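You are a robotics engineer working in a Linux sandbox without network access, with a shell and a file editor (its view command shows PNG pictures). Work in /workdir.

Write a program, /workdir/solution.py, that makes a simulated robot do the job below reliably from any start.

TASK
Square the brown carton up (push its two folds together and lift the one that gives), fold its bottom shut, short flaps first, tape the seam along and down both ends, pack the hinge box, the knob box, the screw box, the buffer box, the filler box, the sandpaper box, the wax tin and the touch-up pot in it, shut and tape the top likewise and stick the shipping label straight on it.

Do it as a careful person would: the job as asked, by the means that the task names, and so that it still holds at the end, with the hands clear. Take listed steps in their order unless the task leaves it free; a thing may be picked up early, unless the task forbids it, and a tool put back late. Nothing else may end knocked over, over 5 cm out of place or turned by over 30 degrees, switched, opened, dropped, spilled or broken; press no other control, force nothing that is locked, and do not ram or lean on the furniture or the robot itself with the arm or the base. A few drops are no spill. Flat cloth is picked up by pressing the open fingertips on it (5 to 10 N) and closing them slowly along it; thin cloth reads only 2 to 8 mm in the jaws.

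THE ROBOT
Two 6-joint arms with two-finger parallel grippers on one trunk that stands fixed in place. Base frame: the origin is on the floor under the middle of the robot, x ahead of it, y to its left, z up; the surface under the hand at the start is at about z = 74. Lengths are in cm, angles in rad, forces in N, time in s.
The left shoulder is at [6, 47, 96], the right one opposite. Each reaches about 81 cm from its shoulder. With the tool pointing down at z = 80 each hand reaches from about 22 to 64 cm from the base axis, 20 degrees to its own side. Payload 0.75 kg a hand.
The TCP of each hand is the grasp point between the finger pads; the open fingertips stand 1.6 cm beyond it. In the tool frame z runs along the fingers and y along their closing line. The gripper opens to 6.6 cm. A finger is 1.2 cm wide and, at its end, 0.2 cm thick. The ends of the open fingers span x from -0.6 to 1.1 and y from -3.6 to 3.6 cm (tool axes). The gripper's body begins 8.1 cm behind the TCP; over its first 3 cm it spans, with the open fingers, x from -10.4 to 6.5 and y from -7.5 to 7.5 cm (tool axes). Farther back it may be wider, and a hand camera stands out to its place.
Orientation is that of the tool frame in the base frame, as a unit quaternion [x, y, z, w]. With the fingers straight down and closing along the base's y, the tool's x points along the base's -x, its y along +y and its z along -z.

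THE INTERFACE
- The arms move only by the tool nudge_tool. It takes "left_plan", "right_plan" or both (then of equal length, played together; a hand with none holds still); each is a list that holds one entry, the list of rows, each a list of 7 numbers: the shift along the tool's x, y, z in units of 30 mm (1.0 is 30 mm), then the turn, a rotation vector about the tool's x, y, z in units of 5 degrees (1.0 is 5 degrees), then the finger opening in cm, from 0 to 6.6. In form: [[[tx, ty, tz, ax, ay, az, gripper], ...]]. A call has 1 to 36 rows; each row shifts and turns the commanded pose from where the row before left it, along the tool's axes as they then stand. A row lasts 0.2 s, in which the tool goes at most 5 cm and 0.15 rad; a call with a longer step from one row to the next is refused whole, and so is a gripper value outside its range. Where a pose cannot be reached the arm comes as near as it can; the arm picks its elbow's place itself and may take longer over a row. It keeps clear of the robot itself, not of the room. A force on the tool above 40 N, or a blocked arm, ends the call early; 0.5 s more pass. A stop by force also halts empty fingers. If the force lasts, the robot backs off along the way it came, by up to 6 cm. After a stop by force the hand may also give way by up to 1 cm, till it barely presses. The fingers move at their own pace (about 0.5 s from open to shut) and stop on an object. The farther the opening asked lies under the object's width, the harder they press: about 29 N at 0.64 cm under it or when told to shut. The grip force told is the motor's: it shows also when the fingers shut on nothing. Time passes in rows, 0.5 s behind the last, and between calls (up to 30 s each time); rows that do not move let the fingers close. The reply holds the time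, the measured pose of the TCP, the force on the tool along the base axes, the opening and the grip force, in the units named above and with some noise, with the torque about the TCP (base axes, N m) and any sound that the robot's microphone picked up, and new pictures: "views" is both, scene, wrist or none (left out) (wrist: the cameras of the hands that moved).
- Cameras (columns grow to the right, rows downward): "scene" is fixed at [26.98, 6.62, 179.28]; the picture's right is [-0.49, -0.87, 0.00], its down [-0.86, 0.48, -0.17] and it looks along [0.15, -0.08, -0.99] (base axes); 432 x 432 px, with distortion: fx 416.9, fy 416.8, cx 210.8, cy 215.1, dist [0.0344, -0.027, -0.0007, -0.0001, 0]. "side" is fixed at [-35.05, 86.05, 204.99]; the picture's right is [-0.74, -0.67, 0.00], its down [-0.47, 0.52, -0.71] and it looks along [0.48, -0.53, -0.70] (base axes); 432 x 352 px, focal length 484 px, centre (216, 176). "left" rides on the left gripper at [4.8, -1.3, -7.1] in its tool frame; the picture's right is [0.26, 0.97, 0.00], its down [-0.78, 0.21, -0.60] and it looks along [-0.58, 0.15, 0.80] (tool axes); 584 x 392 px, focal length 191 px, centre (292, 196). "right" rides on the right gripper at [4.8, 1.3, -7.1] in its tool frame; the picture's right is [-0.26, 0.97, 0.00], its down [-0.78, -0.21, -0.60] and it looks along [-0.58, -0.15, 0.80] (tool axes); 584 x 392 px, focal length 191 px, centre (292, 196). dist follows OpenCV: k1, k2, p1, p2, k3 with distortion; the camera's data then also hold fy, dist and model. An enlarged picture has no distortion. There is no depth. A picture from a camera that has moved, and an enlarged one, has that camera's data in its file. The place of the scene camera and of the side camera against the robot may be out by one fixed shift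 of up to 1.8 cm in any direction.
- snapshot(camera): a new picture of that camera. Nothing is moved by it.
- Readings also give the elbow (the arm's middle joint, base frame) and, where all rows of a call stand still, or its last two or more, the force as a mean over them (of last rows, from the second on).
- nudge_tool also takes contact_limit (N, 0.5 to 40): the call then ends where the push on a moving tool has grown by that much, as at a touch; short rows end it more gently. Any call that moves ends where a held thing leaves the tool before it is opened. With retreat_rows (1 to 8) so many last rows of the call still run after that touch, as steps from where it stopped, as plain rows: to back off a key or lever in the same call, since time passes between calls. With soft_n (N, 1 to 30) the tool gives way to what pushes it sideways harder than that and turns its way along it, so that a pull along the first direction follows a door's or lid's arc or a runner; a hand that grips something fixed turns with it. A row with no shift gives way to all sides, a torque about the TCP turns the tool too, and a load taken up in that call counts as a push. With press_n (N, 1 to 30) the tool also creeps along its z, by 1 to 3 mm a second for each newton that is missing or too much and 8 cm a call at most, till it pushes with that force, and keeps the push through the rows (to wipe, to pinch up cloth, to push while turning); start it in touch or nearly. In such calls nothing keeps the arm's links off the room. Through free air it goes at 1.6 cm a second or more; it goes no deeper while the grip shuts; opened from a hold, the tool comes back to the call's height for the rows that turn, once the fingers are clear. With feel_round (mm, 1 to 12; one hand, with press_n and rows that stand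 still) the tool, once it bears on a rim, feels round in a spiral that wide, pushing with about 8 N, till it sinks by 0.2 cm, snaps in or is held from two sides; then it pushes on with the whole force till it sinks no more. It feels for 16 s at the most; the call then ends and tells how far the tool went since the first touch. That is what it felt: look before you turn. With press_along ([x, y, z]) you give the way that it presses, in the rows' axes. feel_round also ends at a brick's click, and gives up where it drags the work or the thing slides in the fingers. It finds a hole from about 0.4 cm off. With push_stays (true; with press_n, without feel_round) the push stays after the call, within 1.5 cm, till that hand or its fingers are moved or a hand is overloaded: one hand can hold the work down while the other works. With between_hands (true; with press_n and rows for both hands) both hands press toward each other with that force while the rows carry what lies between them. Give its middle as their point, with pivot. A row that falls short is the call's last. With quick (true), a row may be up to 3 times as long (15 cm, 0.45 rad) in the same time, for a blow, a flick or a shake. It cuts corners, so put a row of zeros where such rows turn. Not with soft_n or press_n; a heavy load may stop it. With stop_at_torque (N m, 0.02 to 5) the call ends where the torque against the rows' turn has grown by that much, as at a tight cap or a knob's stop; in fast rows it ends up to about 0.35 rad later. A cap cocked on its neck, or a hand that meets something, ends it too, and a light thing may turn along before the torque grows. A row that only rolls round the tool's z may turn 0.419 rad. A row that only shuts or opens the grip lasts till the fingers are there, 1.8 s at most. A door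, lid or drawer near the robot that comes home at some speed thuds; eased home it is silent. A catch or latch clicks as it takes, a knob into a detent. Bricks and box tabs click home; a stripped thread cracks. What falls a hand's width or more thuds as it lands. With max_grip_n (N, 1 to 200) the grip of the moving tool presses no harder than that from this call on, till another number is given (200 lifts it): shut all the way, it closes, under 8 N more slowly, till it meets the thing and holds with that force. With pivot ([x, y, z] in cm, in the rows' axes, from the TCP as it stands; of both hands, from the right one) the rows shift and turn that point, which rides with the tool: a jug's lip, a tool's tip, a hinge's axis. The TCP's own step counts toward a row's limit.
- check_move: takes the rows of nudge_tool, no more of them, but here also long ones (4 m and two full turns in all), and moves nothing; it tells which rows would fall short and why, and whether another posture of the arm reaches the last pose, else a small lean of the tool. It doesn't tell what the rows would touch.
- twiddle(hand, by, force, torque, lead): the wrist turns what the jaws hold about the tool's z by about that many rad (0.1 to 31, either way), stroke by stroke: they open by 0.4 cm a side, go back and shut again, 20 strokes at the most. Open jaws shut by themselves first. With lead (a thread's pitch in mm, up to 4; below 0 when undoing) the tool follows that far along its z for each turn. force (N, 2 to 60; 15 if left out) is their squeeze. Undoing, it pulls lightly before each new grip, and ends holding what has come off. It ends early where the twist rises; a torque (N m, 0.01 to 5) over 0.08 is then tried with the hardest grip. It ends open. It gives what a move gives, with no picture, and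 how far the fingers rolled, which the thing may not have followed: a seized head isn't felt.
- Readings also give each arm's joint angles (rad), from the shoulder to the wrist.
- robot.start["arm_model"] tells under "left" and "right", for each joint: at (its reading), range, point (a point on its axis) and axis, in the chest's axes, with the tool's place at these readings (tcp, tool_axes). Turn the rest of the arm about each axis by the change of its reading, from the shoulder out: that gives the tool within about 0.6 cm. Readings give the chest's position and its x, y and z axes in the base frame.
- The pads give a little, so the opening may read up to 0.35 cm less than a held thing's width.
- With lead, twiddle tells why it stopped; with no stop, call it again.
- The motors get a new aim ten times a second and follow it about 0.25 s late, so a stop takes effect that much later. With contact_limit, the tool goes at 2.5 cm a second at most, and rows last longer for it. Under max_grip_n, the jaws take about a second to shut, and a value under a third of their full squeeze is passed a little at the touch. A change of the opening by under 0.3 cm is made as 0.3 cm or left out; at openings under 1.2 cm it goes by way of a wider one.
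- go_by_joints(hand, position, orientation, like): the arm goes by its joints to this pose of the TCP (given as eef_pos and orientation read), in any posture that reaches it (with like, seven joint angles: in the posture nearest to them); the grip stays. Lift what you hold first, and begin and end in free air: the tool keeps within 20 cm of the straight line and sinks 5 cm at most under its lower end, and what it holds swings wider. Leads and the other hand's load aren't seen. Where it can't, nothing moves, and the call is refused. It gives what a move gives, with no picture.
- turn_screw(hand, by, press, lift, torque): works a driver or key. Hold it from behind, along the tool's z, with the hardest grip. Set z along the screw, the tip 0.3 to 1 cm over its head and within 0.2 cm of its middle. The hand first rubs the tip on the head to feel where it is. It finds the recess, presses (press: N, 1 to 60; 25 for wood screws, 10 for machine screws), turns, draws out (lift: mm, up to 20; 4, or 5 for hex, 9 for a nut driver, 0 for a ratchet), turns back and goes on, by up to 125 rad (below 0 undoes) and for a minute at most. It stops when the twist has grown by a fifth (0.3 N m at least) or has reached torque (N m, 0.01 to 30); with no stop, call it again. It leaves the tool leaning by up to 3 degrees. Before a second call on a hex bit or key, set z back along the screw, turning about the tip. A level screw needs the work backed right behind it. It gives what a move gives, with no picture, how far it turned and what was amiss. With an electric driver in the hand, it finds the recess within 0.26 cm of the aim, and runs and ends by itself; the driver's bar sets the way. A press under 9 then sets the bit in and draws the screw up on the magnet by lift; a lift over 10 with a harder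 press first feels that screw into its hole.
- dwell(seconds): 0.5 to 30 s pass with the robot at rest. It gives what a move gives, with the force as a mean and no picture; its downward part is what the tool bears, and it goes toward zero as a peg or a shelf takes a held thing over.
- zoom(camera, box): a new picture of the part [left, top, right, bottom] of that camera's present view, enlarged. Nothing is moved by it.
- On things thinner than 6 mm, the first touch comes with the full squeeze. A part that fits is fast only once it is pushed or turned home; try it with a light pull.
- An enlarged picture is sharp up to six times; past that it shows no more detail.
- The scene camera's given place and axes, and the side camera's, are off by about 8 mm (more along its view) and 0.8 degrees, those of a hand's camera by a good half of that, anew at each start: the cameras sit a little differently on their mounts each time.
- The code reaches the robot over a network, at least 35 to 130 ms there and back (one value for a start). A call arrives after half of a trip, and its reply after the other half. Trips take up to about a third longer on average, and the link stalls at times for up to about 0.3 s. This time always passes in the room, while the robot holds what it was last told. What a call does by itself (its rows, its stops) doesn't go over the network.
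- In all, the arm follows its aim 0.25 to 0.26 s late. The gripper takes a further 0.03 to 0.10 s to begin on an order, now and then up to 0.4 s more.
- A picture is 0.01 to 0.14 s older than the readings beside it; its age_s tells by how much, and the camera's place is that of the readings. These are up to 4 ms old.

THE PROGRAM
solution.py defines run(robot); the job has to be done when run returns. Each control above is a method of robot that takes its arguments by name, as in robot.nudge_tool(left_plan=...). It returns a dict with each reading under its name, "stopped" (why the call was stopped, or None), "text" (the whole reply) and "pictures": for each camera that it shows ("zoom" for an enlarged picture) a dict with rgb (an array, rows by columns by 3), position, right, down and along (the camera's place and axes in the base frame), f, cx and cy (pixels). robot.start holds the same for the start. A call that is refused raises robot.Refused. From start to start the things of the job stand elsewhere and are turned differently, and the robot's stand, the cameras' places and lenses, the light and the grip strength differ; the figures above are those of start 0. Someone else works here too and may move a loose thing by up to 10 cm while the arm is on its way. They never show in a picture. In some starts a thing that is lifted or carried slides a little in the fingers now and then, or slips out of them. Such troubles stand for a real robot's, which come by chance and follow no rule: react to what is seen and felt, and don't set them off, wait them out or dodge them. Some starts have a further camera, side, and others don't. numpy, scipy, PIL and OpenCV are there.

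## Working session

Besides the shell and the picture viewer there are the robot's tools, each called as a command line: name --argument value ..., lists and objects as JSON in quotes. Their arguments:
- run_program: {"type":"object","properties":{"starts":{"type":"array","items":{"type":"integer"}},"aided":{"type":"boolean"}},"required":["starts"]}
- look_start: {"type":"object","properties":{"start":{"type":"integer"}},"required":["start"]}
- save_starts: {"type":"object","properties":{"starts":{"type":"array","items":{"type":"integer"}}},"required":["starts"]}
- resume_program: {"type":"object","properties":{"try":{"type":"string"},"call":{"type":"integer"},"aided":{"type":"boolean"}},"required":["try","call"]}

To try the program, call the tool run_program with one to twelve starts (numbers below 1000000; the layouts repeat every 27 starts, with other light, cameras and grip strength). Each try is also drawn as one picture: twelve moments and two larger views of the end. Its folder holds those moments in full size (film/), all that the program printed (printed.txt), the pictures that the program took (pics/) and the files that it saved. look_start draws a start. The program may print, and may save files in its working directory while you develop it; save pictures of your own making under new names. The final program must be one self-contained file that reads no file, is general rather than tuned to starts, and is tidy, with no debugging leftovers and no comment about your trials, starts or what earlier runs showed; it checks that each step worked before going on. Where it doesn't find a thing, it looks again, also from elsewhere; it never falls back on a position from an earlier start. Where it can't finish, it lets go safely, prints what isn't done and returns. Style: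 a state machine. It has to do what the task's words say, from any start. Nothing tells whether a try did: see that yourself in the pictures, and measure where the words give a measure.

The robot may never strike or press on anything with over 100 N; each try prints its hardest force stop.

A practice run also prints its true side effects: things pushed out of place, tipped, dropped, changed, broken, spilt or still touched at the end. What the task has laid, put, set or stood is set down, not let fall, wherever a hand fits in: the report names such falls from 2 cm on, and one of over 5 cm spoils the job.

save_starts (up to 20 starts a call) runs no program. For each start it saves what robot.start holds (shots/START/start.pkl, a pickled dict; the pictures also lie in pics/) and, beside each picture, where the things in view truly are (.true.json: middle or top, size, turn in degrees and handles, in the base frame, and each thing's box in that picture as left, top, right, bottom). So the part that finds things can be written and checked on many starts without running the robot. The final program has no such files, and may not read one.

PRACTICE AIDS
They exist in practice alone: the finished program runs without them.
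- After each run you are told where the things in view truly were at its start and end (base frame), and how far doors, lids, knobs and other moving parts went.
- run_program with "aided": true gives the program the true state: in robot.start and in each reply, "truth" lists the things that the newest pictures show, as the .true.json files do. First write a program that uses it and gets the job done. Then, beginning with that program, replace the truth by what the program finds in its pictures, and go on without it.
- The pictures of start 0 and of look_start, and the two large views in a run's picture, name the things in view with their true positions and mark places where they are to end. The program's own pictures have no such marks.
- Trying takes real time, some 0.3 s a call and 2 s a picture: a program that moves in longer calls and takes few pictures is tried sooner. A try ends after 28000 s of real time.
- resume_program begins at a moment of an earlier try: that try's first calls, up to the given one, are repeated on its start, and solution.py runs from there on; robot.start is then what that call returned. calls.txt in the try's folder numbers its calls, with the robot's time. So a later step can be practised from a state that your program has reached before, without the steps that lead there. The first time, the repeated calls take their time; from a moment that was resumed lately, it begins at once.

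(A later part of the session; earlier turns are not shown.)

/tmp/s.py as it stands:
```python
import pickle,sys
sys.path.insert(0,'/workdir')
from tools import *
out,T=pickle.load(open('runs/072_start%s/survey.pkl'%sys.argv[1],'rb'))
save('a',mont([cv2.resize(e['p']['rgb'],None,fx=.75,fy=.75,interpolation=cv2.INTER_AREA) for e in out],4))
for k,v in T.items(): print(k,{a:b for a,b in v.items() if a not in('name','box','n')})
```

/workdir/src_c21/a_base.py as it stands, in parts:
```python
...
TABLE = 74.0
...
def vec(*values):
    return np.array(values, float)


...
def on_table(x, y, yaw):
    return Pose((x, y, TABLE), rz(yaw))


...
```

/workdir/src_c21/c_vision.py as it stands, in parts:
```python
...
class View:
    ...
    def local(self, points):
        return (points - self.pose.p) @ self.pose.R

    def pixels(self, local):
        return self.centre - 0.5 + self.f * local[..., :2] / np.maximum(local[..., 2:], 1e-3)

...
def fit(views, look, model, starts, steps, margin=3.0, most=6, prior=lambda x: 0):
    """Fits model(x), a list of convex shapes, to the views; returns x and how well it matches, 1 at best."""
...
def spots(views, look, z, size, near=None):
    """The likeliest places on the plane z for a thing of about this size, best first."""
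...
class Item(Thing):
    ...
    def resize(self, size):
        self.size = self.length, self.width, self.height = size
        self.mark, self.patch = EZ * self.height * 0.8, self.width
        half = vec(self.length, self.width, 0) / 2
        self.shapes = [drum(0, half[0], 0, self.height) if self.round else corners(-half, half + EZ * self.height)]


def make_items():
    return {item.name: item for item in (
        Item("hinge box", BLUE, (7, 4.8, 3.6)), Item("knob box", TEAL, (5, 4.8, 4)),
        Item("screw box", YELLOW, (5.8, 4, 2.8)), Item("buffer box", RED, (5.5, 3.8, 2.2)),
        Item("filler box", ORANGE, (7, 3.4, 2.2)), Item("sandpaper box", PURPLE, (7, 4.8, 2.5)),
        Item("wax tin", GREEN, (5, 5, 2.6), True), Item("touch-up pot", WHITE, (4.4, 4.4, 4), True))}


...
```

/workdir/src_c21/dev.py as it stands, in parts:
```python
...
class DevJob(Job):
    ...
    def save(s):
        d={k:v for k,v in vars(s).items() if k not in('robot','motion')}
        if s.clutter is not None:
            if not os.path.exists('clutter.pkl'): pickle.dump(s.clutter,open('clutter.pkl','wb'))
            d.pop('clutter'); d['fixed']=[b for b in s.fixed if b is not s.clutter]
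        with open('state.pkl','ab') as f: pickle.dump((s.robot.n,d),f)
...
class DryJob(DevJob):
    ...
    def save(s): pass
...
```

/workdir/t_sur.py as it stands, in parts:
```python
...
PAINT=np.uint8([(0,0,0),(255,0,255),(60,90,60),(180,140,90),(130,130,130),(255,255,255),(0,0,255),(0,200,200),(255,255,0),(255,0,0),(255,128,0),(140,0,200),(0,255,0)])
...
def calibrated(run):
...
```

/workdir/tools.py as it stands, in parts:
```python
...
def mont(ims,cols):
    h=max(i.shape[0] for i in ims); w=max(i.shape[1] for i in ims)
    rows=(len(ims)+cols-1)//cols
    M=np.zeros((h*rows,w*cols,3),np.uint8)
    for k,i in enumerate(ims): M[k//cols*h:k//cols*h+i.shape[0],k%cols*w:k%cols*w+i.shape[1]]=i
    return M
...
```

```bash
cd /workdir && sed -n '/^class Carton/,/^def flap_pose/p' src/b_shapes.py; sed -n '/^def carton_/,/^def fit_held_gun/p' src/c_vision.py | head -120; grep -n "^def \|^class " src/c_vision.py src/b_shapes.py | tr '\n' ' '; cat t_far.py | head -20
```

```text
class Carton:
    """The opened carton. `top` lies in the mouth that is worked on, z out of it, y along the seam, square to
    the long wall at +x. `flaps` are the angles at that mouth: the short ones at -y and +y, the long at -x and +x."""

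    def __init__(self, stance, x, y, yaw, shear=0.0, *flaps):
        self.stance, self.shear, self.flaps = stance, shear, tuple(flaps or (0, 0, 0, 0))
        self.values = vec(x, y, yaw, shear, *self.flaps)
        self.depth = 2 * HIGH + FLAP * (stance != UPRIGHT)
        self.foot = on_table(x, y, yaw)
        self.top = self.foot + EZ * (self.depth + 0.1 * (stance == UPRIGHT))
        if stance == LYING:
            self.top = self.foot @ Pose((-HIGH, 0, WIDE * (2 * cosd(shear) - 1)), ry(-90))

    def folded(self, *flaps):
        return Carton(self.stance, *self.values[:4], *flaps)

    def sheared(self, shear, turned=0):
        """The carton lying on the same spot, sheared so and turned by so much."""
        x, y, _ = self.foot @ vec(0, 2 * WIDE * (sind(self.shear) - sind(shear)), 0)
        return Carton(LYING, x, y, self.values[2] + turned, shear)

    def around(self):
        """Like cartons, shifted and turned about this one."""
        return [self] + [Carton(self.stance, *(self.values + np.r_[x, y, yaw, np.zeros(5)]))
                         for x, y in ((0, 0), (7, 0), (0, 7), (-7, 0), (0, -7)) for yaw in (-25, 25)]

    def panels(self):
        """The corners of the four walls and the four flaps."""
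        back = np.array([(WIDE, -LONG, 0), (WIDE, LONG, 0)])
        front = back + 2 * WIDE * vec(-cosd(self.shear), sind(self.shear), 0)
        edges = np.array([(front[0], back[0]), (back[1], front[1]), (front[1], front[0]), back])
        along = edges[:, 1] - edges[:, 0]
        inward = np.cross(EZ, along) / np.linalg.norm(along, axis=1, keepdims=True)
        angles = np.array(self.flaps)[:, None]
        hinges = edges + 0.3 * EZ * vec(0, 0, 1, 1)[:, None, None]
        tips = hinges + FLAP * (inward * sind(angles) + EZ * cosd(angles))[:, None]
        walls = np.concatenate([edges, edges - EZ * self.depth], axis=1)
        return self.top @ np.concatenate([walls, np.concatenate([hinges, tips], axis=1)])

    def shapes(self):
        panels = self.panels()
        return [*panels, *([panels[:2, 2:].reshape(-1, 3)] if self.stance == UPRIGHT else [])]

    def blocks(self):
        """The walls and flaps; while it stands open they are thickened outward, so that no hand slips through."""
        more = 0.65 * (self.stance == UPRIGHT and max(self.flaps[2:]) < 45)
        return [Block("carton", Pose((b + c) / 2, axes(c - a, b - a)) @ Pose(more * outward * EY),
                      (np.linalg.norm(b - a) / 2, 0.15 + more, np.linalg.norm(c - a) / 2))
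                for (a, b, c, _), outward in zip(self.panels(), np.repeat((1, -1), 4))]

    def points(self):
        u, v = np.mgrid[0:1:9j, 0:1:7j].reshape(2, -1, 1)
        return np.vstack([a + u * (b - a) + v * (c - a) for a, b, c, _ in self.panels()])


ROLLER = vec(14.1, -5.15, 0)
ROLL, ROLL_RADIUS = vec(3.85, 0.7, 0), 5.3
GUN_HIGH = 2.9
GUN_HANGING = Pose((-5.1, -1.7, -1.35), axes((0.735, 0, -0.68), EX))
GUN = np.vstack([drum(ROLL, ROLL_RADIUS, -2.9, 2.5), drum(ROLL, ROLL_RADIUS, -1, 1), drum(ROLLER, 1.2, -2.6, 2.6),
                 [vec(x, -1.7 + y, z) for x in np.arange(-15, -1.5, 1.2) for y in (-1.1, 1.1) for z in (-1.7, 1.7)]])
HUB = ROLL + vec(-0.75, 0.1, 0.2)
GUN_IN_VIEW = drum(HUB, ROLL_RADIUS, -2.9, 2.5, 10), drum(HUB, 3.65, 2.5, 2.5, 10), corners((-9.75, -2.7, -1.2), (-3, -0.8, 1.8))


def held_gun(x=0, y=0, swing=0, pry=0):
    """The gun in the tool's frame: shifted in the fingers, swung about their closing line and prying them apart."""
    return GUN_HANGING.inv() @ Pose(GUN_HANGING.p + (x, y, 0), ry(swing) @ rz(pry)) @ Pose(-GUN_HANGING.p)
src/c_vision.py:14:def to_hsv(rgb): src/c_vision.py:18:class View: src/c_vision.py:60:def balance(arm, views): src/c_vision.py:68:def find_fingertips(view, mask): src/c_vision.py:79:def match_features(views, masks): src/c_vision.py:99:def ray_misses(views, pairs): src/c_vision.py:109:class Calibration: src/c_vision.py:158:def look_of(own, partly=(), maybe=(), hiding=range(BLUE, GREEN + 1)): src/c_vision.py:166:class Window: src/c_vision.py:213:def climb(score, x, steps, halvings=4): src/c_vision.py:234:def fit(views, look, model, starts, steps, margin=3.0, most=6, prior=lambda x: 0): src/c_vision.py:253:def spots(views, look, z, size, near=None): src/c_vision.py:268:def find_thing(views, thing, others=(), near=None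): src/c_vision.py:286:def refit(views, thing): src/c_vision.py:296:def fit_carton(views, guesses, loose=(12, 12, 12, 12)): src/c_vision.py:308:def fit_held_gun(view, last): src/c_vision.py:324:def seeming_rise(views, thing): src/c_vision.py:334:class Thing: src/c_vision.py:350:class Item(Thing): src/c_vision.py:367:def make_items(): src/c_vision.py:375:class Gun(Thing): src/c_vision.py:385:class Label(Thing): src/c_vision.py:400:class Blank(Thing): src/c_vision.py:408:class Clutter: src/b_shapes.py:9:class Block: src/b_shapes.py:29:class Cylinder(Block): src/b_shapes.py:34:def lofted(*sections): src/b_shapes.py:54:def fingers(opening): src/b_shapes.py:60:def hull(opening): src/b_shapes.py:65:def corners(low, high): src/b_shapes.py:69:def patch(x0, x1, y0, y1): src/b_shapes.py:75:def drum(centre, radius, low, high, step=20): src/b_shapes.py:79:def flap_pose(top, end, side, degrees): src/b_shapes.py:88:class Carton: src/b_shapes.py:153:def held_gun(x=0, y=0, swing=0, pry=0): from t_sur import *
def state(run,name_n):
    f=open('runs/%s/state.pkl'%run,'rb')
    while 1:
        k,d=pickle.load(f)
        if k==name_n: return d
if __name__=='__main__':
  for run,n,trim in (('092_start121',134,(0.04,.15,1.14)),('092_start126',153,(-.17,.13,.85)),('092_start114',138,(0,.1,1))):
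    d=state(run,n); top=d['carton'].top; a=d['arms'][RIGHT]; sk=plan_skew(top,GUN_HANGING)
    print(run,d['carton'].values[:3],'skew',sk,a.offsets)
    for aside,dp,cm in ((0,0,0),(0,0,3),(0,.4,3.4),(1.1,.3,3.4),(-1.1,.3,3.4),(2,.3,3.4),(1.1,.3,1),(2,.3,1)):
        p=FAR_END.first+(FAR_END.last-FAR_END.first)*cm/3
        o=[]
        for pt in (p+.3*EY,p-EY*2*(1+dp)):
            pose=gun_at(top,pt+aside*EX+trim,66,sk)@GUN_HANGING; q=postures(RIGHT,pose)[0][0]; o.append((q-a.offsets).round())
        print(aside,dp,cm,*o,pose.p.round(1),chain(RIGHT,q)[1].round(1),chain(RIGHT,q)[0].round(1))
```

```bash
cd /workdir && sed -n '1,58p;156,437p' src/c_vision.py; cat t_sur.py | head -20; sed -n 9,78p src/b_shapes.py
```

```text
# ---------------------------------------------------------------- pictures

UNSEEN, OTHER, BENCH, CARD, GREY, WHITE, BLUE, TEAL, YELLOW, RED, ORANGE, PURPLE, GREEN = range(13)
BENCH_RGB = vec(84, 96, 79)
PALETTE = {GREY: (0, 360, 0, 0.2, 0.3), BENCH: (72, 155, 0.09, 0.4, 0.19), WHITE: (0, 360, 0, 0.2, 0.66),
           CARD: (20, 47, 0.3, 0.68, 0.17), BLUE: (200, 245, 0.4, 1, 0.1), TEAL: (158, 198, 0.36, 1, 0.1),
           YELLOW: (44, 66, 0.55, 1, 0.15), RED: (340, 372, 0.45, 1, 0.12), ORANGE: (12, 38, 0.68, 1, 0.15),
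           PURPLE: (252, 300, 0.3, 1, 0.1), GREEN: (92, 145, 0.4, 1, 0.1)}
FINGERTIPS = np.array([(0.55, -3.35, TIP), (0.3, 3.6, TIP)])


def to_hsv(rgb):
    return cv2.split(cv2.cvtColor(np.float32(rgb) / 255, cv2.COLOR_RGB2HSV))


class View:
    """A hand camera's picture and the joint angles it was taken at."""

    def __init__(self, arm, picture):
        self.arm, self.rgb = arm, picture["rgb"]
        self.f, self.centre = picture["f"], vec(picture["cx"], picture["cy"])
        self.joints, self.way = inverse(arm.hand, arm.reported, arm.joints), arm.way.copy()
        self.seat = arm.reported.inv() @ Pose(picture["position"], axes(picture["along"], picture["right"]))
        self.develop()

    def place(self):
        arm = self.arm
        self.pose = forward(arm.hand, self.joints + arm.offsets + arm.play * self.way) @ self.seat @ arm.mount
        return self.pose

    def develop(self):
        """Sorts the pixels into the colours of PALETTE: hue from, hue to, saturation from, to, least brightness."""
        rgb = cv2.GaussianBlur(np.float32(self.rgb * self.arm.gain), (0, 0), 0.5)
        hue, saturation, value = to_hsv(rgb)
        self.colours = np.where(value > 0.27, OTHER, UNSEEN).astype(np.uint8)
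        for colour, (h0, h1, s0, s1, v0) in PALETTE.items():
            self.colours[((hue - h0) % 360 <= h1 - h0) & (saturation >= s0) & (saturation <= s1) & (value > v0)] = colour
        glossy_green = rgb[..., 1] - np.maximum(rgb[..., 0], rgb[..., 2]) > 22
        self.colours[glossy_green & np.isin(self.colours, (BENCH, GREY, WHITE))] = GREEN
        bench = np.uint8(self.colours == BENCH)
        self.colours[bench > cv2.dilate(cv2.erode(bench, np.ones((3, 3))), np.ones((3, 3)))] = OTHER
        self.place()

    def local(self, points):
        return (points - self.pose.p) @ self.pose.R

    def pixels(self, local):
        return self.centre - 0.5 + self.f * local[..., :2] / np.maximum(local[..., 2:], 1e-3)

    def colour_at(self, points, colours=None):
        colours = self.colours if colours is None else colours
        u, v = np.moveaxis(np.round(self.pixels(self.local(points))).astype(int), -1, 0)
        height, width = colours.shape
        inside = (u >= 0) & (u < width) & (v >= 0) & (v < height)
        return np.where(inside, colours[v * inside, u * inside], UNSEEN)

# ---------------------------------------------------------------- fitting outlines

def look_of(own, partly=(), maybe=(), hiding=range(BLUE, GREEN + 1)):
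    """What each colour says for a thing being there: its own, those it partly has, may have, or may hide behind."""
    worth = np.full(GREEN + 1, -1, np.float32)
    for colours, value in ((hiding, -0.4), ((UNSEEN, OTHER, *maybe), 0), (partly, 0.05), (own, 1)):
        worth[list(colours)] = value
    return worth


class Window:
    """The part of a view in which a thing is fitted, with each pixel's worth."""

    def __init__(self, view, look, points, margin):
        self.view, self.margin = view, margin
        local = view.local(points)
        self.range = np.linalg.norm(local.mean(axis=0))
        pixels = view.pixels(np.c_[local[:, :2], np.maximum(local[:, 2], 1)])
        border = margin * view.f / max(local[:, 2].mean(), 8)
        size = view.colours.shape[::-1]
        self.low = np.clip(pixels.min(axis=0) - border, 0, size).astype(int)
        high = np.clip(pixels.max(axis=0) + border, 0, size).astype(int)
        self.worth = look[view.colours[self.low[1]:high[1], self.low[0]:high[0]]] * (local[:, 2].max() > 3)
        self.own = (self.worth == 1).sum()
        self.zoom = 1
        if self.own and max(self.worth.shape) < 110:
            self.zoom = 2
            self.worth = cv2.resize(self.worth, None, fx=2, fy=2)
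        self.weight = min(1, self.range / 25) / self.zoom ** 2

    def draw(self, shapes):
        """The outline of convex shapes, each given by its corners."""
        mask = np.zeros(self.worth.shape, np.uint8)
        for shape in shapes:
            local = self.view.local(shape)
            front = local[:, 2] > 1
            if not front.all():
                a, b = local[front][:, None], local[~front][None]
                local = np.vstack([local[front], (a + (b - a) * (1 - a[..., 2:]) / (b - a)[..., 2:]).reshape(-1, 3)])
            if len(local):
                pixels = (self.view.pixels(local) - self.low + 0.5) * self.zoom - 0.5
                cv2.fillConvexPoly(mask, cv2.convexHull(np.int32(pixels * 16)), 1, shift=4)
        return mask

    def score(self, shapes):
        mask = self.draw(shapes)
        return self.weight * cv2.mean(self.worth, mask)[0] * cv2.countNonZero(mask)

    def tally(self, shapes):
        """Inside the outline: own, alien, telling and all pixels; in a ring round it: own and telling pixels."""
        mask = self.draw(shapes)
        reach = int(self.margin / 2 * self.zoom * self.view.f / self.range)
        inside, ring = self.worth[mask > 0], self.worth[cv2.dilate(mask, np.ones((2 * reach + 1,) * 2)) > mask]
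        return self.weight * vec((inside > 0.5).sum(), (inside < -0.3).sum(), (inside != 0).sum(), len(inside),
                                 (ring > 0.5).sum(), (ring != 0).sum())


def climb(score, x, steps, halvings=4):
    """Pattern search for the highest score."""
    x, best, steps = np.array(x, float), score(x), np.diag(np.array(steps, float))
    for _ in range(halvings + 1):
        for _ in range(12):
            before = x
            for step in steps[steps.any(axis=1)]:
                for trial in (x + step, x - step):
                    value = score(trial)
                    if value > best:
                        x, best = trial, value
                        break
            if x is before:
                break
            value = score(2 * x - before)
            if value > best:
                x, best = 2 * x - before, value
        steps = steps / 2
    return best, x


def fit(views, look, model, starts, steps, margin=3.0, most=6, prior=lambda x: 0):
    """Fits model(x), a list of convex shapes, to the views; returns x and how well it matches, 1 at best."""
    points = np.vstack([shape for x in starts for shape in model(x)])
    windows = sorted((Window(view, look, points, margin) for view in views), key=lambda w: -w.own * w.weight * w.zoom ** 2)
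    windows = [window for window in windows[:most] if window.own > 15]
    if not windows:
        return np.array(starts[0], float), 0

    def score(x):
        shapes = model(x)
        return sum(window.score(shapes) for window in windows) - prior(x)

    rough = max((climb(score, x, steps, 1) for x in starts), key=lambda found: found[0])[1]
    x = climb(score, rough, np.array(steps) / 2, 3)[1]
    own, alien, known, area, spill, ring = sum(window.tally(model(x)) for window in windows)
    known = max(known, area / 3, 1)
    return x, min(1, 2.5 * own / known) - 2 * alien / known - 1.5 * spill / max(ring, 1)


def spots(views, look, z, size, near=None):
    """The likeliest places on the plane z for a thing of about this size, best first."""
    grid = np.stack(np.meshgrid(np.arange(14, 86, 0.5), np.arange(-70, 60, 0.5), [z], indexing="ij"), axis=-1)[:, :, 0]
    total, seen = 0, 0.5
    for view in views:
        colours = view.colour_at(grid)
        total, seen = total + (look[colours] == 1), seen + (colours != UNSEEN)
    plan = np.float32(total / seen)
    likely = cv2.GaussianBlur(plan, (0, 0), size * 0.4 + 2) - cv2.GaussianBlur(plan, (0, 0), size * 1.2 + 3)
    if near is not None:
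        likely[np.linalg.norm(grid[..., :2] - near[:2], axis=-1) > 16] = 0
    peaks = (likely == cv2.dilate(likely, np.ones((9, 9)))) & (likely > max(0.02, 0.15 * likely.max()))
    return grid[peaks][np.argsort(-likely[peaks])]


def find_thing(views, thing, others=(), near=None):
    """Where the thing stands on the bench, not within other things, and how well it matches there."""
    def model(x):
        pose = on_table(*x)
        return [pose @ shape for shape in thing.shapes]

    places = [spot for spot in spots(views, thing.look, TABLE + thing.mark[2], thing.patch, near)
              if all(block.distance(spot) > 1.2 for other in others for block in other.blocks())]
    found = [(0, None, 0)]
    for rank, spot in enumerate(places[:7]):
        x, match = fit(views, thing.look, model, [(*(spot - rz(yaw) @ thing.mark)[:2], yaw) for yaw in thing.yaws], thing.steps)
        if np.linalg.norm(on_table(*x) @ thing.mark - spot) < 2 + thing.patch / 2:
            found.append((match - 0.04 * rank, on_table(*x), match))
            if match > 0.85:
                break
    return max(found, key=lambda one: one[0])[1:]


def refit(views, thing):
    """The thing's pose near where it was last seen, and how well it matches there."""
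    def placed(x):
        return Pose((*x[:2], thing.pose.p[2]), rz(x[2]))

    x, match = fit(views, thing.look, lambda x: [placed(x) @ shape for shape in thing.shapes],
                   [(*thing.pose.p[:2], thing.yaw)], np.array(thing.steps) * 0.7)
    return placed(x), match


def fit_carton(views, guesses, loose=(12, 12, 12, 12)):
    """The carton that fits best, starting from the guesses; `loose` tells how unsure its flaps' angles are."""
    fits = []
    for stance in dict.fromkeys(guess.stance for guess in guesses):
        starts = [guess.values for guess in guesses if guess.stance == stance]
        steps = vec(2, 2, 6, 6 * (stance != UPRIGHT), *np.multiply(loose, stance != LYING))
        x, match = fit(views, CARTON_LOOK, lambda x: Carton(stance, *x).shapes(), starts, steps, margin=9,
                       prior=lambda x: 15 * (((x - starts[0])[3:] / (steps[3:] + 1)) ** 2).sum())
        fits.append((Carton(stance, *x), match))
    return max(fits, key=lambda one: one[1])


def fit_held_gun(view, last):
    """How the gun sits in the fingers of the hand that took this view (see held_gun), and how well that matches."""
    tool = view.arm.pose
    view.pose = tool @ view.seat @ view.arm.mount
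    whole, red = (Window(view, look_of(colours, hiding=()), tool @ held_gun() @ np.vstack(GUN_IN_VIEW), 1)
                  for colours in ([RED, ORANGE, CARD], [RED]))

    def score(x):
        roll, hub, handle = (tool @ held_gun(*x) @ part for part in GUN_IN_VIEW)
        return (whole.score([roll, handle]) + red.score([hub, handle])) / red.weight - 300 * (x[0] ** 2 + x[1] ** 2)

    seat = climb(score, last, (0.3, 0.2, 2, 2), 3)[1]
    own, _, _, area, _, _ = red.tally([tool @ held_gun(*seat) @ part for part in GUN_IN_VIEW[1:]])
    return seat, own / max(area, 1)


def seeming_rise(views, thing):
    """By how much the thing seems to stand above the bench."""
    def model(x):
        return [(on_table(*x[:3]) + EZ * x[3]) @ shape for shape in thing.shapes]

    return fit(views, thing.look, model, [(*thing.pose.p[:2], thing.yaw, 0)], (0.5, 0.5, 0, 0.5), most=10)[0][3]


# ---------------------------------------------------------------- things

class Thing:
    """Something on the bench, made of convex shapes; it is sought by a patch of its own colour at `mark`."""

    def __init__(self, name, look, shapes, mark, patch, yaws, steps=(1, 1, 12)):
        self.name, self.look, self.shapes, self.yaws, self.steps = name, look, shapes, yaws, steps
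        self.mark, self.patch = vec(*mark), patch
        self.pose = None

    @property
    def yaw(self):
        return heading(self.pose.R[:, 0])

    def blocks(self):
        return [(Block if len(shape) <= 8 else Cylinder).around(self.name, self.pose, shape) for shape in self.shapes]


class Item(Thing):
    """One of the goods; its frame lies in the middle of its underside, with x along its length."""

    def __init__(self, name, colour, size, round_=False):
        self.colour, self.round = colour, round_
        look = look_of([GREY, WHITE]) if colour == WHITE else \
            look_of([colour], [GREY, WHITE], [CARD] if colour in (ORANGE, YELLOW) else [])
        super().__init__(name, look, [], (0, 0, 0), 0, (0,) if round_ else (0, 45, 90, 135), (1, 1, 0 if round_ else 12))
        self.resize(size)

    def resize(self, size):
        self.size = self.length, self.width, self.height = size
        self.mark, self.patch = EZ * self.height * 0.8, self.width
        half = vec(self.length, self.width, 0) / 2
        self.shapes = [drum(0, half[0], 0, self.height) if self.round else corners(-half, half + EZ * self.height)]


def make_items():
    return {item.name: item for item in (
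        Item("hinge box", BLUE, (7, 4.8, 3.6)), Item("knob box", TEAL, (5, 4.8, 4)),
        Item("screw box", YELLOW, (5.8, 4, 2.8)), Item("buffer box", RED, (5.5, 3.8, 2.2)),
        Item("filler box", ORANGE, (7, 3.4, 2.2)), Item("sandpaper box", PURPLE, (7, 4.8, 2.5)),
        Item("wax tin", GREEN, (5, 5, 2.6), True), Item("touch-up pot", WHITE, (4.4, 4.4, 4), True))}


class Gun(Thing):
    def __init__(self):
        shapes = [drum(ROLL, ROLL_RADIUS, 0.3, 5.4), corners((-15, -3, 1.2), (-1.9, -0.5, 4.6))]
        super().__init__("tape gun", look_of([RED, ORANGE], maybe=[CARD]), shapes, ROLL + EZ * 5, 10,
                         range(-180, 180, 30), (1.2, 1.2, 10))

    def blocks(self):
        return super().blocks() + [Block.around(self.name, self.pose, corners((7, -6.4, 0), (15.4, -1, 5.8)))]


class Label(Thing):
    """The label on its feeder; x runs from its free end into the feeder."""

    def __init__(self):
        sheet = corners((-LABEL_LONG, -LABEL_WIDE, FEEDER_HIGH), (LABEL_LONG, LABEL_WIDE, FEEDER_HIGH))[::2]
        super().__init__("shipping label", look_of([WHITE], [GREY]), [sheet], EZ * FEEDER_HIGH, 8, range(-60, 90, 30))

    def blocks(self):
        return [Block.around("label feeder", self.pose, corners((-3.3, -6, 0), (8.5, 6, FEEDER_HIGH))), *super().blocks()]


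CARTON_LOOK = look_of([CARD], maybe=[ORANGE, YELLOW])
FOLD_A, HINGE_B, FOLD_C, BLANK = 12.0, -12.0, -29.1, HIGH + FLAP


class Blank(Thing):
    """The flat carton; its frame lies under the middle of the lower long wall, with y toward that wall's fold."""

    def __init__(self):
        sheet = np.array([(x, y, z) for x in (-BLANK, BLANK) for y, z in ((FOLD_A, 0.1), (FOLD_A, 0.7), (HINGE_B, 0.1), (FOLD_C, 1.1))])
        super().__init__("flat carton", CARTON_LOOK, [sheet], (0, (FOLD_A + FOLD_C) / 2, 0.8), 24, range(-60, 61, 30), (2, 2, 5))


class Clutter:
    """The rest of what stands on the bench: all room through which no view has shown the bare bench."""

    CELLS = (80, 140, 32)
    name, low, high = "clutter", vec(10, -75, TABLE + 0.5), vec(90, 65, TABLE + 32)

    def __init__(self, views, things):
        cells = np.moveaxis(np.indices(self.CELLS), 0, -1) + self.low
        bare = np.zeros(self.CELLS, int)
        for view in views:
            bare += view.colour_at(cells, view.colours == BENCH)
        bench = np.zeros(self.CELLS[:2], np.uint8)
        seen = cv2.morphologyEx(np.uint8(bare[:, :, 0] > 1), cv2.MORPH_OPEN, np.ones((3, 3)))
        cv2.fillConvexPoly(bench, cv2.convexHull(cv2.findNonZero(seen)), 1)
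        self.inland = ndimage.distance_transform_edt(bench)
        taken = (bare[:, :, 0] == 0) & (self.inland > 2)
        for block in (block for thing in things for block in thing.blocks()):
            taken &= block.distance(cells[:, :, 0] * vec(1, 1, 0) + EZ * block.pose.p[2]) > 1.6
        taken = ndimage.binary_opening(taken, np.ones((2, 2)))
        self.solid = np.logical_and.accumulate((bare == 0) & taken[..., None], axis=2)
        self.field = np.float32(ndimage.distance_transform_edt(~self.solid) - ndimage.distance_transform_edt(self.solid)) - 0.5

    def distance(self, points):
        cells = points - self.low
        beyond = np.linalg.norm(cells - np.clip(cells, 0, np.array(self.CELLS) - 1), axis=-1)
        return ndimage.map_coordinates(self.field, np.moveaxis(cells, -1, 0), order=1, mode="nearest") + beyond

    def margin(self, points):
        """How far inside the bench's edge the points lie."""
        return ndimage.map_coordinates(self.inland, (points - self.low)[:, :2].T, order=1, mode="nearest")
import sys,glob,pickle,time,json,os,types
for f in ('a_base','b_shapes','c_vision','d_plan','e_job'): exec(open('/workdir/src/%s.py'%f).read())
m=types.ModuleType('devmod'); sys.modules['devmod']=m; vars(m).update({k:v for k,v in globals().items() if isinstance(v,type)})
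from tools import save,mont,pic,truth
np.set_printoptions(precision=2,suppress=True,linewidth=200)
PAINT=np.uint8([(0,0,0),(255,0,255),(60,90,60),(180,140,90),(130,130,130),(255,255,255),(0,0,255),(0,200,200),(255,255,0),(255,0,0),(255,128,0),(140,0,200),(0,255,0)])
def load(run):
    arms=pickle.load(open(run+'/state.pkl','rb'))[1]['arms']; V=[]
    P={h:sorted(glob.glob(run+'/pics/*_%s.png'%h))[:9] for h in SIDE}
    cam=lambda p:Pose(p['position'],axes(p['along'],p['right']))
    seat={h:arms[h].reported.inv()@cam(pic(P[h][0])) for h in SIDE}
    for k,poses in enumerate(SURVEY):
        for h,pose in zip(SIDE,poses):
            a=arms[h]; g=postures(h,pose)[0][0]; a.commands(np.linspace(a.aim,g,10)[1:]); p=pic(P[h][k+1])
            a.reported=cam(p)@seat[h].inv(); a.joints=inverse(h,a.reported,g); V.append(View(a,p))
    return V
def calibrated(run):
    f='/tmp/sur_%s.pkl'%os.path.basename(run)
    if os.path.exists(f):
        V=pickle.load(open(f,'rb'))
class Block:
    """An upright or tilted box, for keeping clear of it."""

    def __init__(self, name, pose, half):
        self.name, self.pose, self.half = name, pose, np.array(half, float)
        self.low, self.high = pose.p - abs(pose.R) @ self.half, pose.p + abs(pose.R) @ self.half

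    @classmethod
    def around(cls, name, pose, points):
        low, high = points.min(axis=0), points.max(axis=0)
        return cls(name, pose @ Pose((low + high) / 2), (high - low) / 2)

    def distance(self, points):
        out = self.excess((points - self.pose.p) @ self.pose.R)
        return np.linalg.norm(np.maximum(out, 0), axis=-1) + np.minimum(out.max(axis=-1), 0)

    def excess(self, local):
        return np.abs(local) - self.half


class Cylinder(Block):
    def excess(self, local):
        return np.stack([np.hypot(local[..., 0], local[..., 1]), np.abs(local[..., 2])], axis=-1) - self.half[[0, 2]]


def lofted(*sections):
    """Points on the skin of a body given by cross-sections (z, x low, x high, y low, y high)."""
    sections = np.array(sections, float)
    points = []
    for a, b in zip(sections, sections[1:]):
        for z, x0, x1, y0, y1 in np.linspace(a, b, int(np.abs(b - a).max() / 1.2) + 2):
            points += [(x, y, z) for x in np.linspace(x0, x1, int((x1 - x0) / 1.3) + 2)
                       for y in np.linspace(y0, y1, int((y1 - y0) / 1.3) + 2)
                       if x in (x0, x1) or y in (y0, y1) or z == sections[0, 0]]
    return np.unique(np.round(points, 2), axis=0)


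FINGER = lofted((TIP, -0.4, 0.9, 0, 0.15), (-4, -2.4, 2.6, 0.45, 2.4), (-5.5, -2.9, 2.9, 0.55, 2.6), (-7.5, -2, 2, 0.7, 2.6))
BODY = {"rail": lofted((-7.5, -2, 2, -7.6, 7.6), (-10.3, -2.4, 2.4, -7.6, 7.6)),
        "wrist": lofted((-8.8, -3.9, 3.2, -2.2, 2.2), (-13.6, -3.9, 3, -2.5, 2.5), (-22, -3, 3, -3, 3)),
        "housing": lofted((-9.7, -10.4, -10, -2.3, 2.3), (-11.4, -11.4, -4, -2.3, 2.3),
                          (-12.3, -11.8, -4, -2.3, 2.3), (-14.2, -8.2, -4, -2.3, 2.3)),
        "camera": lofted((-7, 3, 6.1, -2.4, 2.4), (-9.2, 3, 6.1, -2.4, 2.4))}


def fingers(opening):
    one = FINGER + EY * opening / 2
    return np.vstack([one, one * vec(1, -1, 1)])


@lru_cache
def hull(opening):
    """Points on the whole hand."""
    return np.vstack([fingers(opening), *BODY.values()])


def corners(low, high):
    return np.array([(x, y, z) for x in (low[0], high[0]) for y in (low[1], high[1]) for z in (low[2], high[2])], float)


def patch(x0, x1, y0, y1):
    """Points that cover a level rectangle."""
    return np.array([(x, y, 0) for x in np.linspace(x0, x1, int((x1 - x0) / 1.5) + 2)
                     for y in np.linspace(y0, y1, int((y1 - y0) / 1.5) + 2)])


def drum(centre, radius, low, high, step=20):
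    return np.array([centre + radius * rz(a)[:, 0] + z * EZ for a in range(0, 360, step) for z in (low, high)])
```

```bash
cd /workdir && for s in 170 177 188; do echo "=== $s"; grep -nE "PLAN (plan_dragging|plan_setting_aside|pick_options)|drag:|SEE (filler|screw)|^TROUBLE" runs/095_start$s/log.txt | awk '/TROUBLE/{c++} {a[NR]=$0; if(c==1&&!f){f=NR}} END{for(i=f-16;i<=f+1;i++)print a[i]}' | cut -c1-220; done; echo; echo == 173; grep -nE "take_label|plan_label|SEE shipping" runs/095_start173/log.txt | head -16 | cut -c1-260
```

```text
=== 170
316:  PLAN pick_options buffer box [42. 22.] 12 0.7s
333:  PLAN pick_options filler box [76. 5.] 0 0.3s
335:  PLAN pick_options sandpaper box [63. 7.] 7 0.4s
337:  PLAN pick_options wax tin [60. 24.] 16 0.4s
357:  PLAN pick_options filler box [76. 5.] 0 0.3s
359:  PLAN pick_options sandpaper box [63. 7.] 8 0.4s
363:  PLAN pick_options hinge box [40. 32.] 17 0.5s
379:  PLAN pick_options filler box [76. 5.] 0 0.3s
381:  PLAN pick_options sandpaper box [63. 7.] 8 0.4s
385:  PLAN pick_options knob box [64. 43.] 17 0.5s
404:  PLAN pick_options filler box [76. 5.] 0 0.3s
406:  PLAN pick_options sandpaper box [63. 7.] 8 0.4s
428:  PLAN pick_options filler box [76. 5.] 0 0.3s
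430:  PLAN pick_options filler box [76. 5.] 0 0.3s
431:  PLAN plan_setting_aside filler box -inf None [76. 5.] -> None 0.3s
432:  PLAN plan_dragging filler box -21.43 left tip [4.05 -2.44 0.9 ] pull [-6.86 4.12 0. ] z [0.15 -0.09 -0.98] y [0.52 0.86 0. ] 0.1s
433:TROUBLE pack 360 the filler box is out of reach [2360, 1941]
444:  PLAN pick_options filler box [76. 5.] 0 0.3s
=== 177







15:  SEE screw box True m0.97 moved 0.1 err [0.1 -0. ] 1
17:  SEE filler box True m1.00 moved 0.0 err [0.2 0. ] -1
23:  PLAN pick_options hinge box [33. 19.] 21 0.6s
24:  PLAN plan_setting_aside hinge box 6.69 ('left', 6, 0, 0) [33. 19.] -> [61.5 28.5] 0.6s
283:  PLAN pick_options filler box [54. 22.] 16 0.5s
287:  SEE filler box True m1.00 moved 0.2 err [-0. 0.1] 0
301:  PLAN pick_options sandpaper box [55. 37.] 16 0.8s
316:  PLAN pick_options buffer box [46. 36.] 17 0.5s
332:  PLAN pick_options wax tin [45. 27.] 17 0.4s
338:TROUBLE pack 304 the fingers missed the wax tin [2361, 1990]
350:  PLAN pick_options wax tin [45. 27.] 17 0.5s
=== 188
384:  PLAN pick_options filler box [53. -0.] 3 0.8s
385:  PLAN pick_options filler box [54. -2.] 11 0.7s
386:  PLAN pick_options filler box [54. 6.] 17 0.7s
387:  PLAN pick_options filler box [53. 4.] 16 0.9s
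388:  PLAN pick_options filler box [53. 2.] 8 0.9s
389:  PLAN pick_options filler box [53. -1.] 3 0.8s
390:  PLAN pick_options filler box [55. -3.] 11 0.8s
391:  PLAN pick_options filler box [57. -4.] 10 0.4s
392:  PLAN pick_options filler box [59. -5.] 8 0.4s
393:  PLAN pick_options filler box [61. -5.] 5 0.6s
394:  PLAN pick_options filler box [64. -4.] 1 0.4s
395:  PLAN plan_dragging filler box 8.83 left tip [0.55 -0.46 0.9 ] pull [-6.14 5.13 0. ] z [0.27 -0.74 -0.62] y [0.94 0.34 0. ] 13.0s
400:  SEE filler box True m0.99 moved 0.3 err [0.1 -0. ] -3
401:317 616 drag:1956 l [54.3 6.8 75.2] e[0.3 0. 0.3] F[7 -5 -6] g1.4
402:318 618 drag:1958 l [54. 6.9 82.1] e[0.1 0.1 0.2] F[4 -3 -4] g1.4
404:  SEE filler box True m1.00 moved 0.0 err [0.4 -0.4] -2
405:TROUBLE pack 319 the filler box does not slide [2360, 1941]
418:  PLAN pick_options filler box [60. 2.] 0 0.4s

== 173
12:  SEE shipping label True m0.91 moved 0.1 err [0.1 0.5] 0
559:STATE take_label 514 t 931
561:516 938 take_label:2395 r [58.7 -20.6 89.9] e[-0.1 -0.5 -0.4] F[-8 -3 0] g6.6
562:  SEE shipping label True m0.92 moved 0.1 err [0.2 0.5] -0
563:  PLAN plan_label 0.76 (70, 15, -1) 0.3s
564:518 945 take_label:2401 r [56.8 -15.3 87.1] e[-0.2 0. -0.4] F[2 0 3] g2.5
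565:519 946 take_label:2402 r [57.1 -15.1 82.7] e[0.2 0.3 1.2] F[-12 -8 13] g2.4
569:523 950 take_label:2404 r [57.5 -14.9 82.8] e[0. 0. 0.] F[-8 -3 6] g2.4 stopped in row 3 (right hand): the force on the tool passed its limit at 47 N (the readings are from after the stop); the commanded pose is now the measured one
570:  NOTE 523 take_label:2404 stopped in row 3 (right hand): the force on the tool passed its limit at 47 N (the readings are from after the stop); the commanded pose is now the measured one
571:TROUBLE take_label 523 stopped in row 3 (right hand): the force on the tool passed its limit at 47 N (the readings are from after the stop); the commanded pose is now the measured one [2404, 1602]
582:STATE take_label 535 t 968
584:537 974 take_label:2395 r [58.7 -19.7 90.3] e[0.1 -0.3 -0.3] F[-8 -3 1] g6.6
585:  SEE shipping label True m1.00 moved 0.3 err [-0.1 0.4] -0
586:  PLAN plan_label 0.74 (70, 15, -1) 0.3s
587:539 978 take_label:2401 r [56.9 -15.7 87.2] e[0.2 -0.2 -0.3] F[2 1 3] g2.5
588:540 979 take_label:2402 r [57.5 -15.4 82.7] e[0.8 0.1 1.2] F[-13 -9 14] g2.4
```

```bash
cd /workdir && grep -nE "filler" runs/095_start170/log.txt | head -8 | cut -c1-200; sed -n 1,22p runs/095_start170/log.txt | cut -c1-160; ls runs/095_start170/pics | head -22 | tr '\n' ' '; sed -n '/^def show/,/^def /p' tools.py | head; sed -n 20,40p t_sur.py
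```

```text
17:  SEE filler box True m0.63 moved 2.0 err [14.7 -30.7] 88
312:  PLAN pick_options filler box [76. 5.] 0 0.3s
313:  PLAN plan_packing filler box -inf None None at [-3.5 7.6 0.6] best pick -9.00 0.0s
333:  PLAN pick_options filler box [76. 5.] 0 0.3s
334:  PLAN plan_packing filler box -inf None None at [3.5 -7.6 0.6] best pick -9.00 0.0s
357:  PLAN pick_options filler box [76. 5.] 0 0.3s
358:  PLAN plan_packing filler box -inf None None at [3.5 7.6 0.6] best pick -9.00 0.0s
361:  PLAN plan_packing filler box -inf None None at [-3.5 -7.6 0.6] best pick -9.00 0.0s
STATE survey 0 t 0
1 2 survey:1884 l [31.1 15. 103.1] e[0.1 0. 0.1] F[-4 6 -3] g6.6 r [31. -15. 103.3] e[-0. 0. 0.3] F[5 7 2] g6.6
2 4 survey:1884 l [34. 32. 105.8] e[-0. 0. -0.2] F[6 -4 4] g6.6 r [35.8 -42.1 101.5] e[-0.2 -0.1 -0.5] F[6 1 2] g6.6
3 7 survey:1884 l [46.8 28.1 106.2] e[-0.1 0.1 0.2] F[-5 0 -2] g6.6 r [47.8 -36.1 104. ] e[-0.2 -0.1 -0. ] F[-7 1 -2] g6.6
4 9 survey:1884 l [55. 17.1 99.1] e[0. 0.1 0.1] F[-9 6 -4] g6.6 r [58. -25.9 99.5] e[-0. 0.1 0.5] F[-9 -4 -3] g6.6
5 11 survey:1884 l [44.1 13. 95. ] e[0.1 -0. 0. ] F[6 -6 1] g6.6 r [44.1 -14.1 95.4] e[0.1 -0.1 0.4] F[7 6 0] g6.6
6 15 survey:1884 l [30.2 14. 91.9] e[0.2 0. -0.1] F[2 -6 -2] g6.6 r [29.8 -13.6 92.2] e[-0.3 0.4 0.2] F[2 6 -2] g6.6
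7 17 survey:1884 l [23.8 19.9 111.8] e[-0.2 -0.1 -0.2] F[1 -1 -3] g6.6 r [23.9 -19.9 112.2] e[-0.1 0.1 0.2] F[0 -1 -4] g6.6
8 20 survey:1884 l [38. 10.9 110.1] e[0. -0.1 0.1] F[-6 5 -4] g6.6 r [38.1 -11.1 110.5] e[0.1 -0.1 0.5] F[-6 -4 -3] g6.6
  SEE flat carton True m0.84 moved 0.1 err [0.3 -0.8] -1
  SEE tape gun True m0.91 moved 0.1 err [-0.6 -0.7] -0
  SEE shipping label True m0.87 moved 0.2 err [-0.3 -1.2] -0
  SEE hinge box True m0.99 moved 0.0 err [0.6 -0.7] -1
  SEE knob box True m0.87 moved 0.1 err [0.8 -0.8] -3
  SEE screw box True m0.99 moved 0.1 err [0.8 -1.1] -2
  SEE buffer box True m0.92 moved 0.0 err [0.8 -0.8] -1
  SEE filler box True m0.63 moved 2.0 err [14.7 -30.7] 88
  SEE sandpaper box True m0.99 moved 0.2 err [0.6 -1.3] -2
  SEE wax tin True m0.87 moved 0.1 err [0.9 -1.1] -0
  SEE touch-up pot True m0.86 moved 0.0 err [1. -1.] 0
STATE clear 8 t 20
  PLAN plan_squaring 2.75 slide [-9. 4.5] shift 12 x 0 stop (27, 40, 0) lead (20, 0) 5.2s
000_left.json 000_left.png 000_right.json 000_right.png 000_scene.json 000_scene.png 000_side.json 000_side.png 001_left.json 001_left.png 001_right.json 001_right.png 002_left.json 002_left.png 002_right.json 002_right.png 003_left.json 003_left.png 003_right.json 003_right.png 005_left.json 005_left.png def show(paths,cols=3,s=1,name='a'):
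    ims=[]
    for p in paths:
        im=np.array(Image.open(p).convert('RGB'))
        if s!=1: im=cv2.resize(im,None,fx=s,fy=s,interpolation=cv2.INTER_AREA if s<1 else cv2.INTER_CUBIC)
        cv2.putText(im,os.path.basename(p)[:-4],(3,14),0,0.5,(255,255,0),1); ims.append(im)
    save(name,mont(ims,cols))
        V=pickle.load(open(f,'rb'))
    else:
        V=load(run); Calibration(V); pickle.dump(V,open(f,'wb'))
    for h in SIDE:
        own=[v for v in V if v.arm.hand==h]; balance(own[0].arm,own)
    for v in V: v.develop()
    return V
def allruns():
    R={}
    for r in sorted(glob.glob('/workdir/runs/*')):
        if int(os.path.basename(r)[:3])>=73 and os.path.exists(r+'/state.pkl') and open(r+'/log.txt').readline().startswith('STATE survey'): R[int(r.split('start')[1])]=r
    return R
def things(V):
    out={}
    for t in (Blank(),Gun(),Label(),*make_items().values()):
        t.pose,t.match=find_thing(V,t,[o for o in out.values() if o.name!='flat carton' and o.match>FOUND]); out[t.name]=t
    return out
if __name__=='__main__':
    for k,run in sorted(allruns().items()):
        if sys.argv[1:] and str(k) not in sys.argv[1:]: continue
        V=calibrated(run); W=things(V); T=truth(k%27); o=''
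```

```bash
cd /workdir && cat > /tmp/a.py <<'E'
from t_sur import *
V=calibrated('runs/095_start170')
it=make_items()['filler box']
sp=spots(V,it.look,TABLE+it.mark[2],it.patch); print(sp[:8])
for s in list(sp[:5])+[vec(61.3,35.6,76)]:
    x,m=fit(V,it.look,lambda x:[on_table(*x)@h for h in it.shapes],[(*s[:2],y) for y in it.yaws],it.steps); print(s,x,round(m,2))
ims=[]
for k,v in enumerate(V):
    for P in (vec(61.3,35.6,75.5),vec(76,5,75.5)):
        l=v.local(P); u=v.pixels(l).astype(int)
        if l[2]>3 and 0<u[0]<584 and 0<u[1]<392 and len(ims)<24:
            c=lambda im:cv2.resize(cv2.getRectSubPix(np.uint8(im),(70,70),tuple(map(float,u))),(140,140),interpolation=0)
            ims.append((P[0],np.vstack([c(v.rgb),c(PAINT[v.colours])])))
ims.sort(key=lambda a:a[0]); print([a[0] for a in ims])
save('a',mont([a[1] for a in ims],8))
E
PYTHONPATH=. python3 /tmp/a.py
```

```text
Traceback (most recent call last):
  File "/tmp/a.py", line 1, in <module>
    from t_sur import *
  File "/workdir/t_sur.py", line 2, in <module>
    for f in ('a_base','b_shapes','c_vision','d_plan','e_job'): exec(open('/workdir/src/%s.py'%f).read())
                                                                ~~~~^^^^^^^^^^^^^^^^^^^^^^^^^^^^^^^^^^^^^
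  File "<string>", line 8, in <module>
ModuleNotFoundError: No module named 'cv2'
```

View /workdir/v/a.png

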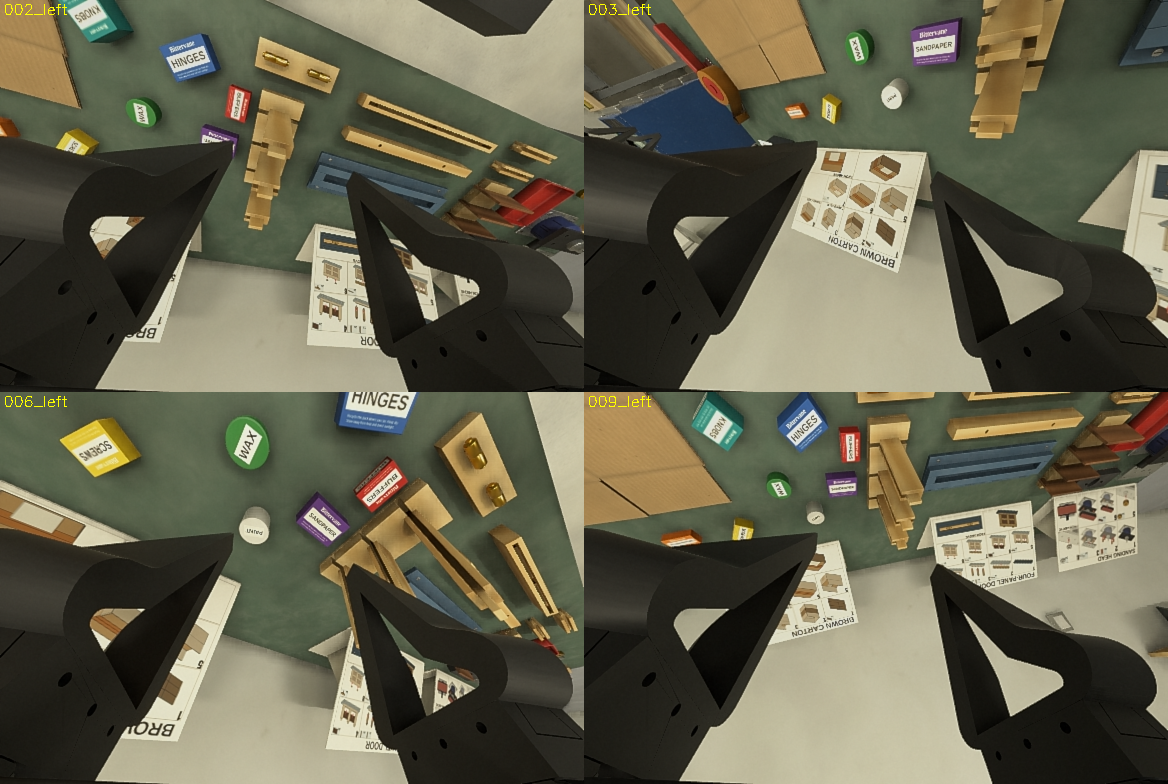

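```bash
cd /workdir && cp /tmp/a.py t_a.py && python3 t_a.py
```

```text
[[ 45.5  -35.5   75.76]
 [ 59.5   32.    75.76]
 [ 57.5  -44.    75.76]]
[ 45.5  -35.5   75.76] [ 45.38 -37.5   48.  ] -0.16
[59.5  32.   75.76] [62.31 34.38 36.  ] 1.0
[ 57.5  -44.    75.76] [ 51.5 -40.5  36. ] -0.16
[61.3 35.6 76. ] [62.24 34.35 36.  ] 1.0
[np.float64(61.3), np.float64(61.3), np.float64(61.3), np.float64(61.3), np.float64(61.3), np.float64(61.3), np.float64(61.3), np.float64(61.3), np.float64(61.3), np.float64(61.3), np.float64(61.3), np.float64(76.0), np.float64(76.0), np.float64(76.0), np.float64(76.0), np.float64(76.0), np.float64(76.0), np.float64(76.0), np.float64(76.0), np.float64(76.0), np.float64(76.0), np.float64(76.0), np.float64(76.0), np.float64(76.0)]
```

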